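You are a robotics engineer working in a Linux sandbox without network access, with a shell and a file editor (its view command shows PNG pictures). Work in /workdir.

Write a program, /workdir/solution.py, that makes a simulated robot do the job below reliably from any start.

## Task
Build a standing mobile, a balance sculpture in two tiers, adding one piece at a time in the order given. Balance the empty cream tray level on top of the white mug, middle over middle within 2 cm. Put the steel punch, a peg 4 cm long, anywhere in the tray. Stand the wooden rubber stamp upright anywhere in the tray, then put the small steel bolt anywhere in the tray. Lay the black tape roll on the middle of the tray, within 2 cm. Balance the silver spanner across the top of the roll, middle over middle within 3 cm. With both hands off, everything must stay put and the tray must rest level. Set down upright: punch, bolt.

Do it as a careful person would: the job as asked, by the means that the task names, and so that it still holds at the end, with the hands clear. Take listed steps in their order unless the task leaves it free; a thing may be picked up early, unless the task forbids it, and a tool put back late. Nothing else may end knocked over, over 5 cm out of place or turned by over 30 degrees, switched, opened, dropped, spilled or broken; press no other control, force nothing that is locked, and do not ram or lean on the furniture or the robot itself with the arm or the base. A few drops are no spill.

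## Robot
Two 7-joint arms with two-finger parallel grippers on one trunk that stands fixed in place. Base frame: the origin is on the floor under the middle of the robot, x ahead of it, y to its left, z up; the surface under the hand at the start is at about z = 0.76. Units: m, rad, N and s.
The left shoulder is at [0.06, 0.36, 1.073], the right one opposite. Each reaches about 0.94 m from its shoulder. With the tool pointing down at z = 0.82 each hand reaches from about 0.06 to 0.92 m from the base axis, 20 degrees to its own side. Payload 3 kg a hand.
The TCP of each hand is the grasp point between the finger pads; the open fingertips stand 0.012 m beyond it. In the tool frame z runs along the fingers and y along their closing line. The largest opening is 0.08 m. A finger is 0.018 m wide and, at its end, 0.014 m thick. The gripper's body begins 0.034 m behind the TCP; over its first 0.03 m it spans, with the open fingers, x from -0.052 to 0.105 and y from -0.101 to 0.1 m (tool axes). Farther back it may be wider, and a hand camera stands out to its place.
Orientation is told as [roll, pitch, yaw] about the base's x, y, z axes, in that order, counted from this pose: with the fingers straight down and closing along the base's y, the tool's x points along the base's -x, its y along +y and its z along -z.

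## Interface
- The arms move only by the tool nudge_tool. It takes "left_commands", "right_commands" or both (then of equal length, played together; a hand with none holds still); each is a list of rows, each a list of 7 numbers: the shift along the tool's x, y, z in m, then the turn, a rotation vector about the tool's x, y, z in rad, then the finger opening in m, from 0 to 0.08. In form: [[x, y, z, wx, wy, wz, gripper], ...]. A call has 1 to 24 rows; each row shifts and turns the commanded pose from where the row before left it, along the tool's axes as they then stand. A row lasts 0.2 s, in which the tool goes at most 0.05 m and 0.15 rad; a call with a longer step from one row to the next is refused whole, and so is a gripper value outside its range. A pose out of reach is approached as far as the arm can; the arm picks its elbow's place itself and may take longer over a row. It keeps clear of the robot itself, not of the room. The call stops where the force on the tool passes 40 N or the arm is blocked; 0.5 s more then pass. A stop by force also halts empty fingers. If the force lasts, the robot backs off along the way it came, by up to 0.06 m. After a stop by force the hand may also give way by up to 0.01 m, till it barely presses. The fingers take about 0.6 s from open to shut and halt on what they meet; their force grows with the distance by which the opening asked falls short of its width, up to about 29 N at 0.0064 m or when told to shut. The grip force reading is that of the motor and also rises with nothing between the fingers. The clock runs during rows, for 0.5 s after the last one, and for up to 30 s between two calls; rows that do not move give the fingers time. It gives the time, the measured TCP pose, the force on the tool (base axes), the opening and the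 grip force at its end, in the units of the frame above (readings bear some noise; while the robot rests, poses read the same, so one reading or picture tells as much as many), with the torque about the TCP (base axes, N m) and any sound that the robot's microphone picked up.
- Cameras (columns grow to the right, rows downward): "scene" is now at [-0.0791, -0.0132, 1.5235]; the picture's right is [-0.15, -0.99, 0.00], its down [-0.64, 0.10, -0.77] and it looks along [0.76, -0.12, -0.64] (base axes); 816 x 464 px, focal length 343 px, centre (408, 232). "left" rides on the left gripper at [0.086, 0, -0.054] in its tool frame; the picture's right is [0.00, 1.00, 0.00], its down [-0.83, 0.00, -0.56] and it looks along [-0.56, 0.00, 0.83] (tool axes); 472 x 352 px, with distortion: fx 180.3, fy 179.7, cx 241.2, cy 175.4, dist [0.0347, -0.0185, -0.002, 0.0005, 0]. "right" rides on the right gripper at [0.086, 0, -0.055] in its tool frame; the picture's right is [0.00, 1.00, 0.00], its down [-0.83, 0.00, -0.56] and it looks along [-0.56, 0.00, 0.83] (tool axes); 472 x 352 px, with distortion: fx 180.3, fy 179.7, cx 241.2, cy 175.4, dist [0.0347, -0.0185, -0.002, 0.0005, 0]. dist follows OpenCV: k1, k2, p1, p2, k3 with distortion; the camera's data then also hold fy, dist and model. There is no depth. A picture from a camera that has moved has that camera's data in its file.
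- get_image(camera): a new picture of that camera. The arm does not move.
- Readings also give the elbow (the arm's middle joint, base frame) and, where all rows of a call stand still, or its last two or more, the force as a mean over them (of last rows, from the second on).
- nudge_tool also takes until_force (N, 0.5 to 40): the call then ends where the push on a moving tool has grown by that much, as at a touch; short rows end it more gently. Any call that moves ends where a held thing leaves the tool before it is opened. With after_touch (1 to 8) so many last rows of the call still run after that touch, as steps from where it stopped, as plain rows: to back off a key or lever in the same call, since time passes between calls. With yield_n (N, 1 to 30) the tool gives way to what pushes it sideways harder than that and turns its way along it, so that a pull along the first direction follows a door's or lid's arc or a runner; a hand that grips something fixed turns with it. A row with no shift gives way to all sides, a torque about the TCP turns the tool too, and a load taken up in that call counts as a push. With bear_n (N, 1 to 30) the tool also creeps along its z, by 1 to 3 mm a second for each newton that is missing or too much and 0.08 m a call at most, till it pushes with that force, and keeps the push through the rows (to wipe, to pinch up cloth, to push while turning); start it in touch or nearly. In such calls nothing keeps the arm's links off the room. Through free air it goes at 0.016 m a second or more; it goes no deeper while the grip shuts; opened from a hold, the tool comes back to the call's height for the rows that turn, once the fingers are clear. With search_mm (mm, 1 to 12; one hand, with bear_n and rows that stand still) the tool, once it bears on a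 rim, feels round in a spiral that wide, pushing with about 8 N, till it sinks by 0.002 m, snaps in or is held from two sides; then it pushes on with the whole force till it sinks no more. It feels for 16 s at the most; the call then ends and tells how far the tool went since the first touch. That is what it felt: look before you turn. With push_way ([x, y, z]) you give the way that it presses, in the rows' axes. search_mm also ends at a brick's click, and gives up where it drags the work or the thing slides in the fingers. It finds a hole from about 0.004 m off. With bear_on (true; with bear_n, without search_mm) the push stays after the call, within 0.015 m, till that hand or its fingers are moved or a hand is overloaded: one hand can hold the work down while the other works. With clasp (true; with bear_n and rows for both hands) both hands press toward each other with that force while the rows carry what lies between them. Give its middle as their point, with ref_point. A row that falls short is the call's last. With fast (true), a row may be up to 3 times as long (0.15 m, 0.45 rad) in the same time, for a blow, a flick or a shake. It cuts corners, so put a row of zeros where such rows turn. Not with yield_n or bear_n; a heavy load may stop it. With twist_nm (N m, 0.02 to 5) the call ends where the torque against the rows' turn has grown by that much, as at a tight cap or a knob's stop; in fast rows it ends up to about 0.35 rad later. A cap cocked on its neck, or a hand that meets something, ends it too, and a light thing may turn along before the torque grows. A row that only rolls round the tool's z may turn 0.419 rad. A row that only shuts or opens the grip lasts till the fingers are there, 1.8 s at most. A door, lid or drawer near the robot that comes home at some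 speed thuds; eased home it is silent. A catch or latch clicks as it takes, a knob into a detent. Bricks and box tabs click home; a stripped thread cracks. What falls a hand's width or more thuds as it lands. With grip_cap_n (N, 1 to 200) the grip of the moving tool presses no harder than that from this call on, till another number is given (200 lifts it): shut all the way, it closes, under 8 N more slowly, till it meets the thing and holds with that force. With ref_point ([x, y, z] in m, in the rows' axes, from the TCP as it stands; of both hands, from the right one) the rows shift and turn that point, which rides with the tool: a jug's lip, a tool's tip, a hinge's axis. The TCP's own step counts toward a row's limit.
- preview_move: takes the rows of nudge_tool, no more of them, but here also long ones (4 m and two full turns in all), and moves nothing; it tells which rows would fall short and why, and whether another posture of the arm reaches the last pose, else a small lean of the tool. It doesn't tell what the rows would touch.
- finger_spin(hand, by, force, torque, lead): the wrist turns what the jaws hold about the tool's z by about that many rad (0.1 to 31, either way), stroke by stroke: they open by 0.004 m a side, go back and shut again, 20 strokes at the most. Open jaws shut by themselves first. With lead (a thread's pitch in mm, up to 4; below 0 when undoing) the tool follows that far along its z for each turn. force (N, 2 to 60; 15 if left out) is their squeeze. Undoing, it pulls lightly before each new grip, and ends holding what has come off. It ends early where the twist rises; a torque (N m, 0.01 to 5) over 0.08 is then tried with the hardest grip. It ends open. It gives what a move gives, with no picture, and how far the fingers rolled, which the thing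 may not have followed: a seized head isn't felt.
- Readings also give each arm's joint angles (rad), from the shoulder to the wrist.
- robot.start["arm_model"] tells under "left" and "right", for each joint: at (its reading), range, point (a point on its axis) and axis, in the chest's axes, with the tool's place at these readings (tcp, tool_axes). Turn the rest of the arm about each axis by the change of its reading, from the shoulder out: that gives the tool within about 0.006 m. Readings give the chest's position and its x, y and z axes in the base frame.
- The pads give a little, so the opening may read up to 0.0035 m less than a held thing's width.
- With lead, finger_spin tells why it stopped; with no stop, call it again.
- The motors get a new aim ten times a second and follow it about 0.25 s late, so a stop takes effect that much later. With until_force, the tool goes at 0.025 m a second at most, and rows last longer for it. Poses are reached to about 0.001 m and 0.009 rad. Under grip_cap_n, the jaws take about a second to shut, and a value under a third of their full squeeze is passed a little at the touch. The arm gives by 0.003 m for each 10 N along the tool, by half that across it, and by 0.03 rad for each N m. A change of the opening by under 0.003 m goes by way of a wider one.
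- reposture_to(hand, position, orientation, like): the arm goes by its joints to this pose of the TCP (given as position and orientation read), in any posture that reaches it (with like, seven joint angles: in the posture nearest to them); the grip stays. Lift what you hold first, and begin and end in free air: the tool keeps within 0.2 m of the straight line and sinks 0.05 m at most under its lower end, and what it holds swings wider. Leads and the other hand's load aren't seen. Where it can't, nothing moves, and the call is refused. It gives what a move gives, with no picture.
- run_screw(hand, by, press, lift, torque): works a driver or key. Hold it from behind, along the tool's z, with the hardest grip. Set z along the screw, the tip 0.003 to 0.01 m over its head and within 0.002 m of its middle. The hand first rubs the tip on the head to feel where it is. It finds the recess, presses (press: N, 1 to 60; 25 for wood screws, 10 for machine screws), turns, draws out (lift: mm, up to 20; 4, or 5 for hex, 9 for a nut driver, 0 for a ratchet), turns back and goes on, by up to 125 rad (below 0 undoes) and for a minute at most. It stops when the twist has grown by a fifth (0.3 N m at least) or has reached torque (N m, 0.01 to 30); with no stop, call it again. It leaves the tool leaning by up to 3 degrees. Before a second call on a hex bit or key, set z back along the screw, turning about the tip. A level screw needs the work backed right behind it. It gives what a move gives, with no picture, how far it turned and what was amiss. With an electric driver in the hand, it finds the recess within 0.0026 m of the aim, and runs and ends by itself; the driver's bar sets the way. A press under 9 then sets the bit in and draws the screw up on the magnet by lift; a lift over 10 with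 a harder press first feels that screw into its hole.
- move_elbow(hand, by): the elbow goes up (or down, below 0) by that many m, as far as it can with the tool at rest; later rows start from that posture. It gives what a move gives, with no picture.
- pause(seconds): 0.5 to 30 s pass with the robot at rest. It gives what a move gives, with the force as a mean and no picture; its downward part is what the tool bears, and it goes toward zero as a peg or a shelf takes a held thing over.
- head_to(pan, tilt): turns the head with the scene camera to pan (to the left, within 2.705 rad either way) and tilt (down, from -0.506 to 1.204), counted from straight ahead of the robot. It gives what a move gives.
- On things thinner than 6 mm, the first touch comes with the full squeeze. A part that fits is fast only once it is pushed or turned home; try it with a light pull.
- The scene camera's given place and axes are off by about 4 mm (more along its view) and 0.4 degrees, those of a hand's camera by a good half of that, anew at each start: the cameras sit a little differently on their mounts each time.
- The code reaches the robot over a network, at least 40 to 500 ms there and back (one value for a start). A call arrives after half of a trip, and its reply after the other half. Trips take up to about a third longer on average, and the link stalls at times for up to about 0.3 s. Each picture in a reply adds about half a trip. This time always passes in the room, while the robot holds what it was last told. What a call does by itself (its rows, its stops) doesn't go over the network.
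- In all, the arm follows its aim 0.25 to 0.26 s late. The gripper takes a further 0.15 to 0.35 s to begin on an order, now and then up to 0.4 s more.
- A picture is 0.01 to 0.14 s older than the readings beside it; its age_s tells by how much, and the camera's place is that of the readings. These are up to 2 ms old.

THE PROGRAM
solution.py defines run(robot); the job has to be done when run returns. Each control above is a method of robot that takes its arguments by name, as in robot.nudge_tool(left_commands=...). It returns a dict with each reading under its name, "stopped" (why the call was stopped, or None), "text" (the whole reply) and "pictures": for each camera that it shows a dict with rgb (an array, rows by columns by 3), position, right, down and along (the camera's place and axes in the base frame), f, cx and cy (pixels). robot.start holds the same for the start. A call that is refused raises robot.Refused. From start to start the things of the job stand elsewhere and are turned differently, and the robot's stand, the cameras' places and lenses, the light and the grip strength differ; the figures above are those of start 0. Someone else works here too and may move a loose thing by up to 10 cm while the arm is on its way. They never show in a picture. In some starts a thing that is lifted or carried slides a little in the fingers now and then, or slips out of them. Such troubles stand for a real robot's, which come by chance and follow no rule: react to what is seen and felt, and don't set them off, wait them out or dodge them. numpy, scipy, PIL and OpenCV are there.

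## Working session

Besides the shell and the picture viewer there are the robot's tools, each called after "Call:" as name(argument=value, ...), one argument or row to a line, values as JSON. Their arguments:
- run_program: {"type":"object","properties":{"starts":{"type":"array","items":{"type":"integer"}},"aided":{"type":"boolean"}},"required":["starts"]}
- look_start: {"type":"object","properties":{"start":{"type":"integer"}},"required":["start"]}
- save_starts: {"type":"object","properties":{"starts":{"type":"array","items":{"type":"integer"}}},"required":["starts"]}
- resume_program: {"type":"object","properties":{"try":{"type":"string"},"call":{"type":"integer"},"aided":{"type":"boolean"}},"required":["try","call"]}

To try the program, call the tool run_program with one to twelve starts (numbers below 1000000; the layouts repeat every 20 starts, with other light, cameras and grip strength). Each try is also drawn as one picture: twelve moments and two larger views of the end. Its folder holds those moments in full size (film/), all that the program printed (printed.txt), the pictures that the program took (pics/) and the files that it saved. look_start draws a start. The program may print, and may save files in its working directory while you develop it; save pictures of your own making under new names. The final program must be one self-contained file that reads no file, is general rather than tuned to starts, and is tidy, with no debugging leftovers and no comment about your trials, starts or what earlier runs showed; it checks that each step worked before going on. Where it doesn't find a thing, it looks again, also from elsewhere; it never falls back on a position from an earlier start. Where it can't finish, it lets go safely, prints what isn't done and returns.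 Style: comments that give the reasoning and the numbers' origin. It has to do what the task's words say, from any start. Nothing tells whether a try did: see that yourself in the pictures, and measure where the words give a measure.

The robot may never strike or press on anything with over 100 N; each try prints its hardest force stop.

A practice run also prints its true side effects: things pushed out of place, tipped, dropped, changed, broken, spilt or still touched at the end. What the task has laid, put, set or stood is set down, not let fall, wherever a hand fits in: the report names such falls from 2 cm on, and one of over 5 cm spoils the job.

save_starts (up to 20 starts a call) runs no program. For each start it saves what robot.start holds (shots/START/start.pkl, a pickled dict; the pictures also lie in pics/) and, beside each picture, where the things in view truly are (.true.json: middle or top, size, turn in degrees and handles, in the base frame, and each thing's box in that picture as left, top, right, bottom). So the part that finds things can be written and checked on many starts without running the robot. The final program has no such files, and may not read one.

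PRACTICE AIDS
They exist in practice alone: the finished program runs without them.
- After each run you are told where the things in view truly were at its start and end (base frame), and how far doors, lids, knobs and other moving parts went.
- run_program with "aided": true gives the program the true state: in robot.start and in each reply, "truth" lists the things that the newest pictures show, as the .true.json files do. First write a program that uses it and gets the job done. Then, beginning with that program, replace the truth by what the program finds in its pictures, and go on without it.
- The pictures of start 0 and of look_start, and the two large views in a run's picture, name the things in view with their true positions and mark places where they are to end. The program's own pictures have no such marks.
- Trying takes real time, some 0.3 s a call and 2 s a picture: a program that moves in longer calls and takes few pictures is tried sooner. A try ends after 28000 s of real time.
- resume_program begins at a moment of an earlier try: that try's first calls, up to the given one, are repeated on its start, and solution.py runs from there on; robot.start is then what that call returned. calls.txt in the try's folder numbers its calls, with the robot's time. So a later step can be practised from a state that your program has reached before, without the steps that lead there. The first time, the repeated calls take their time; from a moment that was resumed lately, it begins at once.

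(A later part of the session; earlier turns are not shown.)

```bash
cd /workdir; cat dev/lodge.py; cat dev/lo4.py; cat dev/mkdrops.py
```

```text
import copy
def unexplained(view, things):
    mask = silhouette(view, without(things, "tray", "roll", "mug"), 2)
    for name in {"tray", "roll"} & set(things):
        shape = SHAPES[name]
        for loop in [contour(view.eye, shape.parts[0], things[name])] + [transform(things[name], loop) for _, loop in shape.marks]:
            pixels = view.project(along(loop, 0.004)[0])
            cv2.polylines(mask, [pixels[pixels[:, 0] > -1000].round().astype(np.int32)], True, 1, 4)
    rest = copy.copy(view)
    rest.open, rest.fields = view.open * (1 - mask), {0: view.fields[0] * (1 - mask)[..., None]}
    return rest

def bench_lines(near):
    return [frame(near * [1, 1, 0] + offset, yaw) for offset in lattice((-0.12, -0.12, BENCH_Z), (0.12, 0.12, BENCH_Z), 0.008) for yaw in TURNS / 2]

def fit_jointly(views, pose, things, freedoms, rounds=6):
    hidden = {view: screen(view.eye, "spanner", pose, things) for view in views}
    return fit_edges(views, lambda view, pose: edges(view, "spanner", pose, hidden[view]), pose, freedoms, rounds=rounds)

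def fit_lodged(views, things, near, dbg=None):
    views = [unexplained(view, without(things,"spanner")) for view in views]
    def likely(lines,count): return likeliest_lines(views, [l for l in lines if np.linalg.norm((l[:3,3]-near)[:2])<0.125], things, count)
    options = [(line, roll) for line in likely(lying_lines(things),5)+likely(bench_lines(near),4) for roll in (0, np.pi)]
    options += [(line, roll) for line in likely(standing_lines(things["tray"], near),4) for roll in TURNS[::3]]
    fits=[]
    for (line, roll), end in itertools.product(options, (0, np.pi)):
        pose = line @ frame(0.0042 * UP, end, roll=roll) @ frame(-0.0042 * UP)
        freedoms = sliding(line, 0.02 if tilt_of(line) < 0.8 else 0.004, 0.006, 0.08)
        if line[2,3]>BENCH_Z: freedoms+=[(0, 0, 0, *0.12 * line[:3, 1])]
        fits.append(fit_jointly(views,pose,things,freedoms,3))
    out=[]
    for fit in sorted(fits,key=lambda f:f.score*f.seen**0.5)[-8:]:
        pose=fit.pose
        if off_bench("spanner",pose) or tilt_of(stance("spanner",pose))>0.01:
            x,y,z=pose[:3,:3].T
            pose=fit_jointly(views,pose,things,[(*0.008*z,0,0,0),(*0.004*x,0,0,0),(0,0,0,*0.06*y),(0,0,0,*0.4*x)]).pose
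        out.append(fit_jointly(views,pose,things,sliding(pose,0.004,0.003,0.03)))
    return sorted(out,key=lambda f:-f.score*f.seen**0.5)
from data import *
import time
np.set_printoptions(precision=3,suppress=True,linewidth=150)
exec(open('lodge.py').read(),S.__dict__)
ev=pickle.load(open('/tmp/drops.pkl','rb'));n=int(sys.argv[2]);res={}
for i in eval(sys.argv[1]):
    e=ev[i];V=[view(x) for x in e['views'][:n]];K=S.without(e['things'],'spanner');t0=time.time()
    F=S.fit_lodged(V,K,e['drop']);c=np.array(e['truth']['centre'])
    def d(f): return 'err %s tilt %3.0f sc %.2f seen %.2f'%(np.round((S.transform(f.pose,0.0042*S.UP)-c)*1000).astype(int),np.degrees(S.tilt_of(f.pose)),f.score,f.seen)
    far=[f for f in F if np.linalg.norm(S.transform(f.pose,0.0042*S.UP)-S.transform(F[0].pose,0.0042*S.UP))>0.02]
    print(i,'tt',e['truth']['tilt'],'z %.0f'%(1000*(c[2]-K['tray'][2,3])),d(F[0]),'| other',('%.2f %.2f'%far[0][:2]) if far else '','%.0fs'%(time.time()-t0),flush=True)
    res[i]=F[0]
pickle.dump({i:tuple(f) for i,f in res.items()},open(f'/tmp/lo4_{sys.argv[3]}.pkl','wb'))
from data import *
ev=[]
for run in RUNS:
    if not os.path.exists(f'/workdir/runs/{run}/log.txt') or 'INJECT spanner' not in open(f'/workdir/runs/{run}/log.txt').read(): continue
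    L=load(run)
    for k,e in enumerate(L):
        if not e['tag'].startswith('noted'): continue
        if [x['tag'] for x in L[:k] if x['tag'].startswith('sight:')][-1].split()[0]!='sight:spanner': continue
        j=k+1;vs=[]
        while j<len(L) and not L[j]['tag'].startswith(('check_hold','noted','set_down')) and len(vs)<12:
            if L[j]['cam']!='scene': vs.append(L[j])
            j+=1
        ts=[t for x in [e]+vs for t in x['truth'] or [] if t['name']=='spanner' and 'centre' in t]
        first=[i for i,x in enumerate(vs) if 'spanner' in x['tag']]
        if not ts or not first: continue
        arm=[h for h in S.HANDS if S.apart(S.frame(e['read'][h+'_position']),e['things']['tray'])<0.3]
        drop=min((np.array(e['read'][h+'_position']) for h in S.HANDS),key=lambda p:np.linalg.norm(p[:2]-e['things']['tray'][:2,3]))
        ev.append(dict(run=run,k=k,views=vs,first=first[0],truth=ts[min(1,len(ts)-1)],drop=drop,things=vs[first[0]]['things']))
        t=ev[-1]['truth'];c=np.array(t['centre']);T=ev[-1]['things']['tray']
        print(len(ev)-1,run,k,len(vs),first[0],'in tray frame',np.round(S.transform(S.inverse(T),c)*1000),'tilt',t['tilt'],'from drop %.3f'%np.linalg.norm((c-drop)[:2]))
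pickle.dump(ev,open('/tmp/drops.pkl','wb'))
```

```bash
cd /workdir; cat src/a_geometry.py
```

```text
"""Builds a standing mobile: the tray on the mug; punch, stamp, bolt and tape roll in the tray;
the spanner across the roll.

There is no depth, but the things' shapes and the bench's height are known. So each thing is
found by its colour in wide views, and then measured to a millimetre or two by fitting its
shape to the edges in a close view of a hand's camera. Each move is planned against these
shapes, looked at before the fingers shut, while the load hangs and after it is let go, and
ended by touch. The next step always follows from where the things are, so one that has been
moved, has slipped or has fallen over is found again, stood up if need be, and set down anew.

The parts, in order: frames, things, pictures, finding, arms, planning, the job.
"""

import contextlib
import itertools
from collections import namedtuple

import cv2
import numpy as np
from scipy import ndimage, optimize, spatial
from scipy.spatial.transform import Rotation

# --------------------------------------------------------------------------------------
# Frames. Every pose is a 4 x 4 matrix in the base frame; lengths in m, angles in rad.
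# --------------------------------------------------------------------------------------

BENCH_Z = 0.76                               # height of the work surface, from the brief
UP = np.array([0.0, 0.0, 1.0])
FINGERS_DOWN = np.diag([-1.0, 1.0, -1.0, 1.0])   # the tool's axes at roll = pitch = yaw = 0
TURNS = np.arange(24) * np.pi / 12               # the directions that are tried


def frame(position=(0, 0, 0), yaw=0.0, pitch=0.0, roll=0.0):
    pose = np.eye(4)
    cy, sy, cp, sp = np.cos(yaw), np.sin(yaw), np.cos(pitch), np.sin(pitch)
    cr, sr = np.cos(roll), np.sin(roll)
    pose[:3, :3] = [[cy * cp, cy * sp * sr - sy * cr, cy * sp * cr + sy * sr],
                    [sy * cp, sy * sp * sr + cy * cr, sy * sp * cr - cy * sr],
                    [-sp, cp * sr, cp * cr]]
    pose[:3, 3] = position
    return pose


def tool_frame(position, yaw, pitch=0.0):
    """A tool pose. A pitch above 0 lifts the camera's side of the hand."""
    return frame(position, yaw, pitch) @ FINGERS_DOWN


def inverse(pose):
    back = np.eye(4)
    back[:3, :3] = pose[:3, :3].T
    back[:3, 3] = -pose[:3, :3].T @ pose[:3, 3]
    return back


def transform(pose, points):
    return np.asarray(points, float) @ pose[:3, :3].T + pose[:3, 3]


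def shifted(pose, by):
    moved = pose.copy()
    moved[:3, 3] += by
    return moved


def at_height(pose, z):
    return shifted(pose, (z - pose[2, 3]) * UP)


def yaw_of(pose):
    """Taken from the y axis, which stays level when a tool pitches or a peg lies down."""
    return np.arctan2(-pose[..., 0, 1], pose[..., 1, 1])


def pitch_of(tool):
    return np.arctan2(tool[2, 0], -tool[2, 2])


def tilt_of(pose):
    return np.arccos(np.clip(pose[2, 2], -1, 1))


def wrap(angle):
    return (angle + np.pi) % (2 * np.pi) - np.pi


def unit(vectors):
    return vectors / np.maximum(np.linalg.norm(vectors, axis=-1, keepdims=True), 1e-9)


def heading(angle):
    return np.array([np.cos(angle), np.sin(angle), 0.0])


def apart(a, b):
    """Horizontal distance between two poses."""
    return np.linalg.norm(a[:2, 3] - b[:2, 3])


def turn_between(a, b):
    """Rotation vector from pose a to pose b, in a's axes."""
    return Rotation.from_matrix(a[:3, :3].T @ b[:3, :3]).as_rotvec()


def between(a, b, share):
    """The pose that share of the way from a to b."""
    pose = shifted(a, share * (b[:3, 3] - a[:3, 3]))
    pose[:3, :3] = a[:3, :3] @ Rotation.from_rotvec(share * turn_between(a, b)).as_matrix()
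    return pose


def lattice(low, high, spacing):
    """Points that fill a box."""
    return np.array(list(itertools.product(*[np.linspace(a, b, int(np.ceil((b - a) / spacing)) + 1)
                                             for a, b in zip(low, high)])))


# --------------------------------------------------------------------------------------
# The things. Each has its origin in the middle of its underside and its x along its
# length. Overall sizes are the things' own; the others were measured in close-ups.
# --------------------------------------------------------------------------------------

def polygon(corners, z):
    """A level loop through the corners, with points at most 5 mm apart."""
    corners = np.asarray(corners, float)
    sides = [np.linspace(a, b, int(np.ceil(np.linalg.norm(b - a) / 0.005)), endpoint=False)
             for a, b in zip(corners, np.roll(corners, -1, 0))]
    return np.pad(np.vstack(sides), ((0, 0), (0, 1)), constant_values=z)


def circle(radius, z, x=0.0, sides=None):
    sides = sides or max(16, int(radius / 0.0007))
    return polygon([radius * heading(2 * np.pi * k / sides)[:2] + (x, 0) for k in range(sides)], z)


def box(half_x, half_y, z, corner=0.0003, x=0.0):
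    hubs = np.array([(1, 1), (-1, 1), (-1, -1), (1, -1)]) * (half_x - corner, half_y - corner) + (x, 0)
    arc = np.linspace(0, 1, 5 if corner > 0.003 else 2)
    return polygon([hub + corner * heading((k + s) * np.pi / 2)[:2] for k, hub in enumerate(hubs) for s in arc], z)


def plate(thickness, *corners):
    """A flat part of the spanner, given in mm; its middle plane is 4.2 mm up."""
    return [polygon(np.divide(corners, 1000), 0.0042 + side * thickness / 2000) for side in (-1, 1)]


# parts: convex bodies, each spanned by some loops; marks: further edges, each a loop on
# the top of the part with that number.
Shape = namedtuple("Shape", "parts marks")
MUG_TOP, TRAY_FLOOR, TRAY_TOP, ROLL_TOP = 0.095, 0.004, 0.025, 0.048
SHAPES = {
    "mug": Shape([[circle(0.037, 0), circle(0.040, MUG_TOP)],
                  [box(0.012, 0.006, 0.023, x=0.05), box(0.019, 0.006, 0.041, x=0.058),     # handle
                   box(0.019, 0.006, 0.063, x=0.058), box(0.012, 0.006, 0.078, x=0.05)]],
                 [(0, circle(0.040, MUG_TOP)), (0, circle(0.0355, MUG_TOP))]),
    "tray": Shape([[box(0.108, 0.093, 0, 0.012), box(0.110, 0.095, TRAY_TOP, 0.012)]],
                  [(0, box(0.106, 0.091, TRAY_TOP, 0.008))]),
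    "punch": Shape([[box(0.011, 0.008, 0), box(0.011, 0.008, 0.009)],                        # foot
                    [circle(0.0048, 0.009), circle(0.0048, 0.0395)]],                        # shank
                   [(0, box(0.011, 0.008, 0.009)), (1, circle(0.0048, 0.0395))]),
    "stamp": Shape([[box(0.026, 0.013, 0), box(0.026, 0.013, 0.018)],                        # block
                    [circle(0.007, 0.018), circle(0.007, 0.0415)],                           # neck
                    [circle(0.007, 0.0415), circle(0.0132, 0.057), circle(0.0075, 0.070)]],  # knob
                   []),
    "bolt": Shape([[circle(0.0076, 0, sides=6), circle(0.0076, 0.0052, sides=6)],            # head
                   [circle(0.004, 0.0052), circle(0.004, 0.026)]],                           # shank
                  [(1, circle(0.004, 0.026))]),
    "roll": Shape([[circle(0.0575, 0), circle(0.0575, ROLL_TOP)]],
                  [(0, circle(radius, ROLL_TOP)) for radius in (0.0575, 0.0412, 0.038)]),    # with its core
    "spanner": Shape([[circle(0.0105, 0, -0.0765), circle(0.0105, 0.0084, -0.0765)],         # ring
                      plate(3, (-68, 6.5), (-68, -6.5), (41, -6.7), (41, 6.7)),              # shaft
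                      plate(3, (39, 6.6), (39, -6.6), (64, -10), (68, -4), (66, 8.3)),       # its flare
                      plate(5, (59, 5.5), (82, 11), (78, 14.5), (72, 15.3), (64, 12.5)),     # jaws
                      plate(5, (60, -9), (70, -14), (78, -12.5), (83, -9), (86, -3.3))],
                     [(0, circle(0.007, 0.0084, -0.0765))]),
}
SHAFT_UNDER = 0.0027                                     # the spanner's shaft, over its ring's face
PIECES = ("punch", "stamp", "bolt", "roll", "spanner")   # what goes on the tray, in order
STEPS = ("tray",) + PIECES
RIMS = {name: np.vstack(sum(shape.parts, []) + [loop for _, loop in shape.marks]) for name, shape in SHAPES.items()}


def resting(name, pitch=0.0, roll=0.0):
    """A thing tipped by these angles, with its middle over the origin and lying on z = 0."""
    pose = frame(pitch=pitch, roll=roll)
    points = transform(pose, RIMS[name])
    offset = -(points.min(0) + points.max(0)) / 2
    return shifted(pose, [offset[0], offset[1], -points[:, 2].min()])


# How a thing may rest: as it should, or as after a fall. A fallen peg lies on its foot's
# edge and its tip, or stands on its tip; the spanner may stand on edge or lie on its other face.
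RESTS = {name: [np.eye(4)] for name in SHAPES}
RESTS["punch"] += [resting("punch", roll=1.675), resting("punch", pitch=1.771), resting("punch", roll=np.pi)]
RESTS["stamp"] += [resting("stamp", roll=np.pi / 2), resting("stamp", pitch=1.89)]
RESTS["bolt"] += [resting("bolt", roll=1.68), resting("bolt", roll=np.pi)]
RESTS["spanner"] += [resting("spanner", roll=roll) for roll in (np.pi, np.pi / 2, -np.pi / 2)]
PEGS = ("punch", "bolt")


def rest_of(name, pose):
    return max(RESTS[name], key=lambda rest: rest[2, :3] @ pose[2, :3])


def stance(name, pose):
    """The frame of the surface that a thing rests on: level, unless it has lodged aslant."""
    return pose @ inverse(rest_of(name, pose))


def fallen(pose):
    """Whether a thing lies on its side, or leans."""
    return abs(pose[2, 2]) < 0.94


def on_edge(name, pose):
    return name == "spanner" and abs(pose[2, 1]) > 0.7


def face_down(name, pose):
    return name == "spanner" and pose[2, 2] < -0.9


def upright(name, pose):
    """The spanner can be handled and balanced on either face."""
    return not fallen(pose) and (pose[2, 2] > 0 or name == "spanner")


def extent(name, pose):
    """The heights of a thing's lowest and highest points."""
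    heights = transform(pose, RIMS[name])[:, 2]
    return heights.min(), heights.max()


def middle(name, pose):
    """The point under a thing's middle, on what carries it."""
    place = transform(pose, RIMS[name][:, 2].max() / 2 * UP)
    return np.array([place[0], place[1], extent(name, pose)[0]])


def gap_between(things, one, other):
    """How far two things are apart, seen from above."""
    a, b = (transform(things[name], RIMS[name])[:, :2] for name in (one, other))
    return spatial.distance.cdist(a, b).min()


def off_bench(name, pose):
    """Whether something else carries a thing, be it only the tray's floor."""
    return extent(name, pose)[0] > BENCH_Z + TRAY_FLOOR / 2


def raised(name, pose):
    """Whether a thing is up on the mug or on what that carries."""
    return extent(name, pose)[0] > BENCH_Z + MUG_TOP / 2


def propped(name, pose):
    """Whether it is the spanner, with one end on the bench and the other against the tray."""
    return name == "spanner" and abs(pose[2, 0]) > 0.5 and not raised(name, pose)


def tray_is_up(things):
    return "tray" in things and raised("tray", things["tray"]) and not fallen(things["tray"])


def without(things, *names):
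    return {name: pose for name, pose in things.items() if name not in names}


def level_under(name, place, things):
    """The height at which a thing comes to rest that is let go over this place."""
    def over(other, radius):
        return other in things and np.linalg.norm(place[:2] - things[other][:2, 3]) < radius
    if name == "tray":
        return BENCH_Z + MUG_TOP * over("mug", 0.13)
    if name == "spanner" and over("roll", 0.055):
        return things["roll"][2, 3] + ROLL_TOP - SHAFT_UNDER
    if name != "mug" and "tray" in things and in_tray(things["tray"], place + UP):
        return things["tray"][2, 3] + TRAY_FLOOR
    return BENCH_Z


def in_tray(tray, points):
    """Which points are inside the tray's walls, or above there."""
    local = transform(inverse(tray), points)
    return (np.abs(local[..., 0]) < 0.106) & (np.abs(local[..., 1]) < 0.091) & (local[..., 2] > 0.001)


def over_or_under(tray, points, margin):
    """Which points are within the tray's outline, widened by the margin."""
    return np.all(np.abs(transform(inverse(tray), points)[..., :2]) < np.add((0.110, 0.095), margin), -1)


def shaft_supports(points, things):
    """The heights at which the sculpture would carry the spanner's shaft over these points."""
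    tray = things["tray"]
    heights = np.select([in_tray(tray, points + UP), over_or_under(tray, points, 0.001)],
                        [tray[2, 3] + TRAY_FLOOR + SHAFT_UNDER, tray[2, 3] + TRAY_TOP], 0.0)
    if "roll" in things:
        radii = np.linalg.norm(points[..., :2] - things["roll"][:2, 3], axis=-1)
        heights[(radii > 0.038) & (radii < 0.0575)] = things["roll"][2, 3] + ROLL_TOP
    return heights


def spanner_on_roll(things):
    """Whether the spanner lies level on top of the roll."""
    if not {"spanner", "roll"} <= set(things):
        return False
    spanner, roll = things["spanner"], things["roll"]
    return (apart(spanner, roll) < 0.06 and tilt_of(stance("spanner", spanner)) < 0.1
            and abs(spanner[2, 3] - roll[2, 3] - ROLL_TOP) < 0.015)


def neighbours(things, *taken):
    """The things that a hand keeps clear of in taking others. To a spanner that lies on it, the
    roll is no obstacle but the ground."""
    ground = ["roll"] if "spanner" in taken and spanner_on_roll(things) else []
    return without(things, *taken, *ground)


def obstacle_points(things):
    """The things' edges, each continued down to the bench: a hand comes from above, so
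    it can't use the space under an overhang."""
    points = np.vstack([transform(pose, RIMS[name]) for name, pose in things.items()]
                       + [np.zeros((0, 3))])
    cells, index = np.unique(np.round(points[:, :2] / 0.003), axis=0, return_inverse=True)
    tops = np.zeros(len(cells))
    np.maximum.at(tops, index.ravel(), points[:, 2])
    columns = np.c_[cells * 0.003, tops]
    layers = np.vstack([columns - drop * UP for drop in np.arange(0, 0.18, 0.025)])
    return layers[layers[:, 2] > BENCH_Z]
```

```bash
cd /workdir; cat src/d_view.py
```

```text
# --------------------------------------------------------------------------------------
# Pictures, and fitting the things' shapes to the edges in them.
# --------------------------------------------------------------------------------------

# A finger as the hand camera sees it, in mm: across the finger, out from the pad's face,
# along the tool. First as three convex pieces, each between two sections (half width,
# inner face, outer face, place); then as the straight edges that always stand out.
FINGER_PIECES = [((9.5, 0.3, 14.7, 10), (9.5, 0.3, 14.7, -7)), ((9.5, 7, 16, -6), (10.5, 17, 27, -22)),
                 ((10.5, 11, 27, -22), (10.5, 11, 27, -36))]
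FINGER_LINES = [((9, 0, 9.2), (9, 14, 9.2)), ((9, 14, 9.2), (9, 14, -6)), ((9, 9, 9.2), (9, 9, -6)),
                ((9, 15.3, -6.2), (9, 26.2, -22)), ((9, 8, -6), (-9, 8, -6)), ((-9, 8, -6), (-9, 0, -6))]

# score: how well the edges match, 1 at best; seen: the share of them that is in sight.
Fit = namedtuple("Fit", "score seen pose")
# A thing's edges in a view: where they are, how each freedom moves them, and how they run.
Sight = namedtuple("Sight", "view pixels slopes normals")


def camera_pose(picture):
    pose = frame(picture["position"])
    pose[:3, :3] = np.transpose([picture[key] for key in ("right", "down", "along")])
    return pose


class View:
    """One picture with its camera's pose; arm is the arm that carries the camera, if any."""

    def __init__(self, picture, camera, arm=None):
        self.rgb = np.asarray(picture["rgb"], np.float32)
        self.eye, self.axes = camera[:3, 3], camera[:3, :3].T
        self.focal = np.array([picture["f"], picture.get("fy", picture["f"])])
        self.centre = np.array([picture["cx"], picture["cy"]]) - 0.5    # counted to a pixel's middle
        self.lens = np.array(picture.get("dist", np.zeros(5)), float)
        self.size = np.array(self.rgb.shape[1::-1])
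        self.open = np.pad(np.ones(self.size[::-1] - 6, np.float32), 3)   # 1 where it shows the room
        self.on_hand = arm is not None
        if arm:
            self.blank_hand(arm)
        self.fields = {0: self.edge_field()}
        self.colours = colours(self)

    def blank_hand(self, arm):
        body = self.project(transform(arm.tool, [(0.009, 0.06, -0.032)]))
        self.open[int(body[0, 1]):] = 0
        for side, piece in itertools.product((-1, 1), FINGER_PIECES):
            corners = [(x * half, side * (500 * arm.gap + y), z)
                       for half, inner, outer, z in piece for x in (-1, 1) for y in (inner, outer)]
            pixels = self.project(transform(arm.tool, np.divide(corners, 1000)))
            cv2.fillConvexPoly(self.open, cv2.convexHull(pixels.round().astype(np.int32)), 0)

    def project(self, points):
        """Pixels of points; those behind the camera or far out of view come out as -1000."""
        local = (points - self.eye) @ self.axes.T
        depth = np.maximum(local[..., 2], 1e-3)
        x, y = local[..., 0] / depth, local[..., 1] / depth
        k1, k2, p1, p2, k3 = self.lens
        r2 = np.minimum(x * x + y * y, 4.0)
        radial = 1 + r2 * (k1 + r2 * (k2 + r2 * k3))
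        pixels = np.stack([x * radial + 2 * p1 * x * y + p2 * (r2 + 2 * x * x),
                           y * radial + p1 * (r2 + 2 * y * y) + 2 * p2 * x * y], -1) * self.focal + self.centre
        pixels[r2 >= 3.6] = -1000
        return pixels

    @staticmethod
    def sample(image, pixels):
        flat = np.asarray(pixels, np.float32).reshape(-1, 2)
        padded = np.pad(flat, ((0, 1024 - len(flat) % 1024), (0, 0))).reshape(-1, 1024, 2)
        values = cv2.remap(image, padded, None, cv2.INTER_LINEAR)
        return values.reshape(-1, *image.shape[2:])[:len(flat)].reshape(pixels.shape[:-1] + image.shape[2:])

    def edge_field(self):
        """The direction of each edge as a vector of twice its angle, so that it doesn't matter
        which side is lighter. Its length is about 1 on any clear edge, whatever its contrast."""
        levels = cv2.GaussianBlur(np.log(self.rgb + 25), (0, 0), 0.6)
        gx, gy = (cv2.Sobel(levels, cv2.CV_32F, *order) / 8 for order in ((1, 0), (0, 1)))
        xx, xy, yy = (gx * gx).sum(2), (gx * gy).sum(2), (gy * gy).sum(2)
        strength = np.sqrt(xx + yy) + 1e-6
        peak = cv2.dilate(strength, np.ones((3, 3)))
        floor = max(0.03, 3 * np.median(strength))      # what grain alone gives
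        scale = self.open / strength / np.hypot(peak, floor)
        return np.dstack([(xx - yy) * scale, 2 * xy * scale]).astype(np.float32)

    def crossings(self, points, directions):
        """What the edge field holds on edges that run through the points in these directions."""
        dx, dy = np.moveaxis(unit(self.project(points + 0.001 * directions) - self.project(points)), -1, 0)
        return np.stack([dy * dy - dx * dx, -2 * dx * dy], -1).astype(np.float32)

    def field(self, level):
        """The edges, spread over about 2 ** level / 2 pixels."""
        if level not in self.fields:
            self.fields[level] = cv2.GaussianBlur(self.fields[0], (0, 0), 2 ** level / 2)
        return self.fields[level]


def shadow(eye, points):
    """Where points appear on a level plane 1 m under an eye: a picture without lens or
    border, for telling what hides what."""
    return (points[:, :2] - eye[:2]) / np.maximum(eye[2] - points[:, 2:], 0.003)


def contour(eye, part, pose):
    """The loop round a convex part as the eye sees it."""
    points = transform(pose, np.vstack(part))
    return points[cv2.convexHull(shadow(eye, points).astype(np.float32), returnPoints=False)[:, 0]]


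def covers(eye, loop, points, margin):
    """Which points appear inside a convex loop, by more than margin (m)."""
    corners, spots = shadow(eye, loop), shadow(eye, points)
    inward = unit(np.roll(corners, -1, 0) - corners) @ np.array([[0, 1], [-1, 0]])
    depth = (spots @ inward.T - np.sum(corners * inward, 1)).min(1)
    return depth * (eye[2] - points[:, 2]) > margin


def along(loop, spacing):
    """Evenly spaced points on a loop, and its direction at each."""
    sides = np.roll(loop, -1, 0) - loop
    ends = np.cumsum(np.linalg.norm(sides, axis=1))
    count = max(14, int(ends[-1] / spacing))
    marks = (np.arange(count) + 0.5) * ends[-1] / count
    k = np.searchsorted(ends, marks)
    directions = unit(sides[k])
    return loop[k] + sides[k] - directions * (ends[k] - marks)[:, None], directions


def along_walls(eye, tray, points):
    """Which points appear on the tray's walls, whose straight edges would pass for the spanner's."""
    outside = contour(eye, SHAPES["tray"].parts[0], tray)
    floor, rim = (contour(eye, [box(0.105, 0.090, z, 0.008)], tray) for z in (TRAY_FLOOR, TRAY_TOP))
    return covers(eye, outside, points, -0.003) & ~(covers(eye, floor, points, 0.002) & covers(eye, rim, points, 0.002))


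def screen(eye, name, pose, things):
    """A test for which points of a thing are hidden: those that appear within another thing and
    are under it or behind it, and those behind the walls of the tray that the thing is in."""
    others = [(other, other_pose, [contour(eye, part, other_pose) for part in SHAPES[other].parts])
              for other, other_pose in without(things, name).items()]
    window = None
    if name != "tray" and "tray" in things and in_tray(things["tray"], middle(name, pose)):
        window = contour(eye, [SHAPES["tray"].marks[0][1]], things["tray"])

    def hidden(points):
        result, distances = np.zeros(len(points), bool), np.linalg.norm((points - eye)[:, :2], axis=1)
        for other, other_pose, loops in others:
            low, high = extent(other, other_pose)
            behind = distances > np.linalg.norm((other_pose[:3, 3] - eye)[:2])
            beyond = points[:, 2] < (low + 0.002 if other == "tray" else np.where(behind, high, low) - 0.002)
            for loop in loops if beyond.any() else ():
                result |= beyond & covers(eye, loop, points, -0.002)
        if window is not None:
            result |= (points[:, 2] < window[0, 2]) & ~covers(eye, window, points, -0.003)
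        if name == "spanner" and "tray" in things:
            result |= along_walls(eye, things["tray"], points) & (np.abs(transform(inverse(pose), points)[:, 0]) < 0.06)
        return result
    return hidden


def edges(view, name, pose, hidden=None):
    """The edges that a thing shows to the camera: points, directions, and whether each is in sight."""
    shape = SHAPES[name]
    loops = [contour(view.eye, part, pose) for part in shape.parts]
    distances = np.array([np.linalg.norm(loop.mean(0) - view.eye) for loop in loops])
    marks = [(k, transform(pose, loop)) for k, loop in shape.marks]
    marks = [(k, loop) for k, loop in marks if (view.eye - loop[0]) @ pose[:3, 2] > 0]
    spacing = np.ptp(RIMS[name], axis=0).max() / 28
    samples = [along(loop, spacing) for loop in loops + [loop for _, loop in marks]]
    owner = np.repeat(list(range(len(loops))) + [k for k, _ in marks], [len(points) for points, _ in samples])
    points, directions = (np.vstack(column) for column in zip(*samples))
    shown = np.ones(len(points), bool)
    for k, loop in enumerate(loops):
        # The mug's and the spanner's parts run into each other with no edge between them.
        behind = owner != k if name == "spanner" else owner > k if name == "mug" else distances[owner] > distances[k]
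        if behind.any():
            shown &= ~(behind & covers(view.eye, loop, points, 0.0003))
    points, directions = points[shown], directions[shown]
    in_sight = view.sample(view.open, view.project(points)) > 0.99
    return points, directions, in_sight & ~hidden(points) if hidden else in_sight


def moved(pose, motion, hub):
    """A pose after a motion: a shift and a rotation vector about the hub."""
    change = frame(hub + motion[:3])
    change[:3, :3] = Rotation.from_rotvec(motion[3:]).as_matrix()
    return change @ frame(-hub) @ pose


def fit_edges(views, edges_at, pose, freedoms, hub=None, rounds=6):
    """The pose within the freedoms (rows of greatest motions about the hub) whose edges best
    match the pictures. Each round tries a grid of motions on edges blurred to suit the grid,
    and leaves the next round a little more than one grid step to search."""
    freedoms = np.array(freedoms, float)
    used, left = np.zeros(len(freedoms)), np.ones(len(freedoms))
    steps = 5 if len(freedoms) < 4 else 3
    for _ in range(rounds):
        pivot, sights, shares = pose[:3, 3] if hub is None else hub, [], []
        for view in views:
            points, directions, in_sight = edges_at(view, pose)
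            shares.append(in_sight.mean())
            if in_sight.sum() >= 10:
                points, directions = points[in_sight], directions[in_sight]
                pixels = view.project(points)
                speeds = freedoms[:, None, :3] + np.cross(freedoms[:, None, 3:], points - pivot)
                slopes = 100 * (view.project(points + 0.01 * speeds) - pixels)
                sights.append(Sight(view, pixels, slopes, view.crossings(points, directions)))
        if not sights:
            return Fit(0.0, 0.0, pose)
        spans = left * np.percentile(np.hstack([np.linalg.norm(sight.slopes, axis=2) for sight in sights]), 75, axis=1)
        # A blur of more than a fourteenth of its size would wipe a small thing out.
        size = max(np.ptp(sight.pixels, axis=0).max() for sight in sights)
        steps = int(np.clip(14 * spans.max() / size, steps, 3 * steps))
        mesh = max(spans.max() / steps, 0.25)      # of the grid, in pixels
        counts = np.ceil(spans / mesh - 1e-6).clip(1, steps).astype(int)
        grid = left * np.array(list(itertools.product(*[np.linspace(-1, 1, 2 * n + 1) for n in counts])))
        grid = grid[np.abs(used + grid).max(1) < 1.4]
        level, scores = int(np.clip(np.log2(mesh) + 0.8, 0, 5)), np.zeros(len(grid))
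        for view, pixels, slopes, normals in sights:
            values = view.sample(view.field(level), pixels + np.tensordot(grid, slopes, 1))
            scores += values.reshape(len(grid), -1) @ normals.ravel()
        scores /= sum(len(sight.pixels) for sight in sights)
        # The second term keeps a thing where it was along a freedom that the pictures don't tell.
        best = np.argmax(scores - 0.003 * np.sum((used + grid) ** 2, 1))
        pose, used = moved(pose, grid[best] @ freedoms, pivot), used + grid[best]
        if mesh == 0.25:
            break
        left, steps = left * np.minimum(1.3 / counts, 1), 3
    return Fit(scores[best], np.mean(shares), pose)


def sliding(surface, length, width, turn):
    """The freedoms of a thing that slides along the x and y of a surface, and turns on it."""
    x, y, z = surface[:3, :3].T
    return [(*length * x, 0, 0, 0), (*width * y, 0, 0, 0)] + [(0, 0, 0, *turn * z)] * (turn > 0)


def camera_on_hand(picture, arm):
    """A hand camera's pose in the tool frame. Its given place is off by up to 6 mm, so it is
    measured against the fingers in the picture."""
    lines = np.array([[(x, side * (500 * arm.gap + y), z) for x, y, z in line]
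                      for side in (-1, 1) for line in FINGER_LINES]) / 1000
    points = np.linspace(lines[:, 0], lines[:, 1], 12)[1:-1]
    directions = np.broadcast_to(unit(lines[:, 1] - lines[:, 0]), points.shape).reshape(-1, 3)
    view = View(picture, camera_pose(picture))
    fit = fit_edges([view], lambda _, pose: (transform(pose, points.reshape(-1, 3)), directions @ pose[:3, :3].T,
                                             np.ones(len(directions), bool)),
                    arm.tool, np.c_[view.axes * [[0.006], [0.006], [0.012]], np.zeros((3, 3))])
    return inverse(fit.pose if fit.score > 0.4 else arm.tool) @ camera_pose(picture)


class Bench:
    """What is known of the bench top, on a 5 mm grid."""

    CELL, CORNER, SHAPE = 0.005, np.array([-0.3, -1.3]), (280, 520)
    GRID = np.dstack([np.indices(SHAPE).transpose(1, 2, 0) * CELL + CORNER, np.full(SHAPE, BENCH_Z)])

    def __init__(self):
        self.bare = np.zeros(self.SHAPE, bool)      # seen green, or covered by a thing of the job
        self.top = np.zeros(self.SHAPE, bool)       # within the bench's edges

    def add(self, view):
        red, green, blue = cv2.GaussianBlur(view.rgb, (0, 0), 1.0).transpose(2, 0, 1)
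        is_green = ((green > 1.25 * red + 4) & (green > blue)).astype(np.float32)
        self.bare |= view.sample(is_green * view.open, view.project(self.GRID)) > 0.9
        patches, count = ndimage.label(self.bare)
        if count:       # an arm may cut the bench in two in a picture; small patches are something else
            areas = np.bincount(patches[self.bare])
            self.top = self.outline(self.GRID[areas[patches] > 0.2 * areas.max()])

    def outline(self, points, margin=0.0):
        """The cells within the convex hull of the points, widened by the margin."""
        corners = cv2.convexHull(np.round((points[:, 1::-1] - self.CORNER[::-1]) / self.CELL * 8).astype(np.int32))
        mask = cv2.fillConvexPoly(np.zeros(self.SHAPE, np.uint8), corners, 1, shift=3)
        return cv2.polylines(mask, [corners], True, 1, max(round(2 * margin / self.CELL), 1), shift=3) > 0

    def at(self, values, points):
        """The values of a map under the points."""
        cells = np.round((np.asarray(points)[..., :2] - self.CORNER) / self.CELL).astype(int)
        cells = np.clip(cells, 0, np.array(self.SHAPE) - 1)
        return values[cells[..., 0], cells[..., 1]]

    def clutter(self):
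        """Where something else stands on the bench. Specks of glare are left out, and so are the
        outer 20 mm, within which the cameras disagree on where the bench ends."""
        return ndimage.binary_opening((self.room(~self.top) > 0.02) & ~self.bare, np.ones((3, 3)))

    def covered_by(self, things):
        cells = np.zeros(self.SHAPE, bool)
        for name, pose in things.items():
            cells |= self.outline(transform(pose, RIMS[name]))
        return cells

    def room(self, blocked):
        """A map of the distance to the nearest blocked cell."""
        return cv2.distanceTransform((~blocked).astype(np.uint8), cv2.DIST_L2, 5) * self.CELL

    def relief(self, things, margin):
        """A map of the heights to be cleared, each widened by the margin. The clutter within
        reach is up to 45 mm high. The raised tray gets a wider berth: what slips out of
        a hand climbing beside it should land where a hand fits in."""
        heights = np.where(self.room(self.clutter()) < 0.01, 0.045, 0.0)
        for name, pose in things.items():
            for part in SHAPES[name].parts:
                points = transform(pose, np.vstack(part))
                cells = self.outline(points, margin * (2.5 if name == "tray" and raised(name, pose) else 1))
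                heights[cells] = np.maximum(heights[cells], points[:, 2].max() - BENCH_Z)
        return heights
```

```bash
cd /workdir; cat src/b_arm.py
```

```text
# --------------------------------------------------------------------------------------
# The arms: what they reach, what they would touch, and how they are moved.
# --------------------------------------------------------------------------------------

HANDS = ("left", "right")
SIDE = {"left": 1.0, "right": -1.0}
SHOULDER = {hand: np.array([0.06, 0.36 * SIDE[hand], 1.073]) for hand in HANDS}
# Link lengths from robot.start["arm_model"].
UPPER_ARM, FOREARM, WRIST_OFFSET, WRIST_BACK = 0.3266, 0.3928, 0.088, 0.207
# The last joint's range, counted toward the arm's own side, less 0.3 rad because the arm
# swings its elbow as it likes.
TWIST_RANGE = (-3.35, 1.78)
# The joints of a parked arm with its elbow up. The arms are mirror images and read alike.
PARKED = (-0.45, -0.34, -0.52, 2.38, -0.19, 1.06, 0.14)
WIDE_OPEN = 0.08


def other_hand(hand):
    return HANDS[hand == "left"]


def arm_posture(hand, tools):
    """Elbow-up posture for each tool pose: (reachable, stretch, twist, wrist, elbow)."""
    z_axis = tools[:, :3, 2]
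    top = tools[:, :3, 3] - WRIST_BACK * z_axis
    forearm = radial = unit((top - SHOULDER[hand]) * [1, 1, 0])
    for _ in range(4):
        outward = unit(forearm - z_axis * np.sum(forearm * z_axis, 1, keepdims=True))
        wrist = top - WRIST_OFFSET * outward
        span = np.linalg.norm(wrist - SHOULDER[hand], axis=1, keepdims=True)
        line = (wrist - SHOULDER[hand]) / span
        above = unit(UP - line * line[:, 2:])
        foot = (UPPER_ARM ** 2 - FOREARM ** 2 + span ** 2) / (2 * span)
        rise = np.sqrt(np.maximum(UPPER_ARM ** 2 - foot ** 2, 0))
        elbow = SHOULDER[hand] + foot * line + rise * above
        # The wrist's offset continues the forearm; where that points along the tool, the
        # arm keeps the offset radial by swinging its elbow.
        forearm = unit(wrist - elbow) + 0.3 * radial
    twist = SIDE[hand] * np.arctan2(-np.sum(outward * tools[:, :3, 1], 1),
                                    -np.sum(outward * tools[:, :3, 0], 1))
    twist = wrap(twist - np.mean(TWIST_RANGE)) + np.mean(TWIST_RANGE)
    span = span[:, 0]
    # From shoulder to wrist the arm spans 0.719 m when straight and about 0.25 m when folded.
    # With the tool within 0.3 rad of the forearm's line, the wrist may roll over and lock.
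    reachable = ((span > 0.27) & (span < 0.705) & (twist > TWIST_RANGE[0]) & (twist < TWIST_RANGE[1])
                 & (np.sum(outward * radial, 1) > 0.6) & (np.sum(outward * unit(wrist - elbow), 1) > 0.3))
    return reachable, span, twist, wrist, elbow


def hand_boxes(opening):
    """The hand as boxes (lowest corner, highest corner) in the tool frame."""
    boxes = [((-0.052, -0.101, -0.105), (0.040, 0.101, -0.034)),    # body
             ((0.030, -0.030, -0.105), (0.105, 0.030, -0.034)),     # camera and its bracket
             ((-0.055, -0.055, -0.270), (0.055, 0.055, -0.105))]    # flange and last link
    # A finger: its tip, then two steps for the slope out to its root.
    for half_width, inner, outer, z0, z1 in ((0.009, 0.0, 0.014, -0.004, 0.012),
                                             (0.010, 0.003, 0.020, -0.016, -0.004),
                                             (0.011, 0.008, 0.027, -0.034, -0.016)):
        near, far = opening / 2 + inner, opening / 2 + outer
        boxes += [((-half_width, near, z0), (half_width, far, z1)),
                  ((-half_width, -far, z0), (half_width, -near, z1))]
    return np.array(boxes)


def hand_points(opening):
    return np.vstack([lattice(low, high, 0.025) for low, high in hand_boxes(opening)])


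def box_distance(points, boxes):
    """Smallest signed distance from any of the points to any of the boxes."""
    if len(points) == 0:
        return np.inf
    middle, half = boxes.mean(1), (boxes[:, 1] - boxes[:, 0]) / 2
    over = np.abs(points[:, None] - middle) - half
    return (np.linalg.norm(np.maximum(over, 0), axis=2) + np.minimum(over.max(2), 0)).min()


def hand_clearance(tool, opening, points):
    local = transform(inverse(tool), points)
    return box_distance(local[np.abs(local[:, :2]).max(1) < 0.14], hand_boxes(opening))


def body_height(tool):
    """How far a leaning hand's body and camera are above the bench. Their corners are
    rounded off; these points were measured by touch."""
    return transform(tool, [(-0.052, 0, -0.045), (0.077, 0, -0.034), (0.105, 0, -0.054)])[:, 2].min() - BENCH_Z


def link_clearance(wrist, elbow, points):
    """Distance from the wrist and forearm, taken as 0.12 m thick and 0.22 m wide."""
    points = points[points[:, 2] > wrist[2] - 0.12]
    if len(points) == 0:
        return np.inf
    along = unit(elbow - wrist)
    across = unit(np.cross(UP, along))
    local = (points - wrist) @ np.array([along, across, np.cross(along, across)]).T
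    return np.linalg.norm(local - np.clip(local, [0, -0.05, 0], [FOREARM, 0.05, 0]), axis=1).min() - 0.06


class Trouble(Exception):
    """A step didn't work; the job goes on from a new look at the things concerned."""


class Dropped(Trouble):
    """The thing in the hand has left it."""


class Blocked(Trouble):
    """An arm met something or didn't get where it was sent."""


class Impasse(Trouble):
    """A thing can't be found, or there is no way to move it as things stand."""

    def __init__(self, name, reason):
        super().__init__(f"the {name} {reason}")
        self.name = name


class Arm:
    """One arm. Each move starts from the measured pose, so errors don't add up."""

    def __init__(self, robot, hand):
        self.robot, self.hand = robot, hand
        self.opening = WIDE_OPEN
        self.load = self.held = None    # the thing in the hand, and its pose in the tool frame
        self.jammed = False             # whether it has fallen short since it was last parked
        self.read(robot.start)
        self.camera = camera_on_hand(robot.start["pictures"][hand], self)

    def read(self, reply):
        roll, pitch, yaw = reply[self.hand + "_orientation"]
        self.tool = frame(reply[self.hand + "_position"], yaw, pitch, roll) @ FINGERS_DOWN
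        self.gap = reply[self.hand + "_finger_gap"]
        self.joints = reply[self.hand + "_joint angles"]

    def empty(self):
        """The thinnest thing held, the tray's wall, keeps the fingers 3.7 mm apart."""
        return self.gap < 0.002

    def send(self, motions, **options):
        """Runs rows of motion; gives the reason if they were stopped."""
        rows = [[float(v) for v in motion] + [float(self.opening)] for motion in motions]
        try:
            reply = self.robot.nudge_tool(**{self.hand + "_commands": rows}, **options)
        except self.robot.Refused as refusal:
            raise Blocked(f"a move of the {self.hand} hand was refused: {refusal}")
        self.read(reply)
        lost = "left the tool" in (reply["stopped"] or "")
        if self.load and (lost or self.empty()):
            raise Dropped(f"the {self.load} slipped out of the hand")
        # A loss at the very end of one call stops the next in its first row.
        return self.send(motions, **options) if lost else reply["stopped"]

    def follow(self, poses, step, **options):
        """Runs through the poses at up to step m and 0.13 rad a row. Speeding up and slowing
        down over three rows halves the error at the end and is gentle on the load."""
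        poses = [self.tool, *poses]
        cost = np.cumsum([0] + [max(np.linalg.norm(b[:3, 3] - a[:3, 3]) / step,
                                    np.linalg.norm(turn_between(a, b)) / 0.13, 1e-6)
                                for a, b in zip(poses, poses[1:])])
        calls = int(np.ceil(cost[-1] / 20))
        count = int(np.ceil(cost[-1] / calls)) + 3
        speeds = np.minimum(np.minimum(np.arange(count) + 1, np.arange(count, 0, -1)), 4)
        for call in range(calls):
            rows, before = [], self.tool
            for mark in (call + np.cumsum(speeds) / speeds.sum()) / calls * cost[-1]:
                k = min(np.searchsorted(cost, mark), len(poses) - 1)
                after = between(poses[k - 1], poses[k], (mark - cost[k - 1]) / (cost[k] - cost[k - 1]))
                rows.append([*transform(inverse(before), after[:3, 3]), *turn_between(before, after)])
                before = after
            stopped = self.send(rows, **options)
            if stopped:
                raise Blocked(f"the {self.hand} hand was {stopped}")
            if (np.linalg.norm(self.tool[:3, 3] - before[:3, 3]) > 0.012
                    or np.linalg.norm(turn_between(self.tool, before)) > 0.08):
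                self.jammed = True
                raise Blocked(f"the {self.hand} hand fell short of its aim")

    def go(self, aim, step=0.03, **options):
        self.follow([aim], step, **options)

    def rise_to(self, z, step=0.03):
        if z > self.tool[2, 3] + 0.002:
            self.go(at_height(self.tool, z), step)

    def settle(self, aim, step, **options):
        """Goes to the aim and trims away the millimetre or two by which a move misses."""
        for _ in range(4):
            if (np.linalg.norm(self.tool[:3, 3] - aim[:3, 3]) < 0.0008
                    and np.linalg.norm(turn_between(self.tool, aim)) < 0.01):
                return
            self.go(aim, step, **options)

    def arc_to(self, aim, bulge=0.0):
        """Poses along a path in polar coordinates about the shoulder: between two reachable
        poses it stays reachable, and the wrist turns the way that avoids its stop."""
        def polar(tool, twist):
            dx, dy = tool[:2, 3] - SHOULDER[self.hand][:2]
            azimuth = np.arctan2(dy, dx)
            guess = SIDE[self.hand] * twist
            turn = guess + wrap(yaw_of(tool) - azimuth - guess)
            return np.array([np.hypot(dx, dy), azimuth, tool[2, 3], turn, pitch_of(tool)])
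        start, end = polar(self.tool, self.joints[6]), polar(aim, arm_posture(self.hand, aim[None])[2][0])
        # A load is turned before it comes near its place.
        shares = np.minimum(np.linspace(0, [1, 1, 1, 1.6, 1.6] if self.load else np.ones(5), 61), 1)
        stages = start + shares * (end - start)
        stages[:, 0] += bulge * np.sin(np.linspace(0, np.pi, 61))
        return np.array([tool_frame(SHOULDER[self.hand] * [1, 1, 0] + radius * heading(azimuth) + z * UP,
                                    azimuth + turn, pitch) for radius, azimuth, z, turn, pitch in stages])

    def wound(self):
        """As the arm swings its elbow, its first and third joints wind up against each other, and
        so do its fifth and seventh. Tells whether one is half way to its stop, or there."""
        return self.jammed or max(abs(self.joints[2]), abs(self.joints[4])) > 1.4

    def unwind(self, aim):
        """Goes by its joints to the parked posture, at this pose; that needs free air round it."""
        try:
            self.read(self.robot.reposture_to(hand=self.hand, position=aim[:3, 3].tolist(), like=list(PARKED),
                                              orientation=[0.0, 0.0, float(yaw_of(aim))]))
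        except self.robot.Refused as refusal:
            print(f"The {self.hand} arm keeps its posture: {refusal}")
        self.jammed = False

    def set_fingers(self, opening, squeeze=200):
        """squeeze: the most that they press with from now on, in N; 200 is no limit."""
        self.opening = opening
        self.send([[0] * 6] * 2, grip_cap_n=squeeze)

    def feel_down(self, z, step=0.001, force=0.6):
        """Goes straight down, to the height z at most; tells whether it touched something.
        0.6 N is just over the sensor's noise, and half of what tips the empty tray."""
        depth = self.tool[2, 3] - z
        count = max(int(np.ceil(depth / step)), 1)
        row = [*(self.tool[:3, :3].T @ (-depth / count * UP)), 0, 0, 0]
        return any(self.send([row] * min(24, count - first), until_force=force) for first in range(0, count, 24))
```

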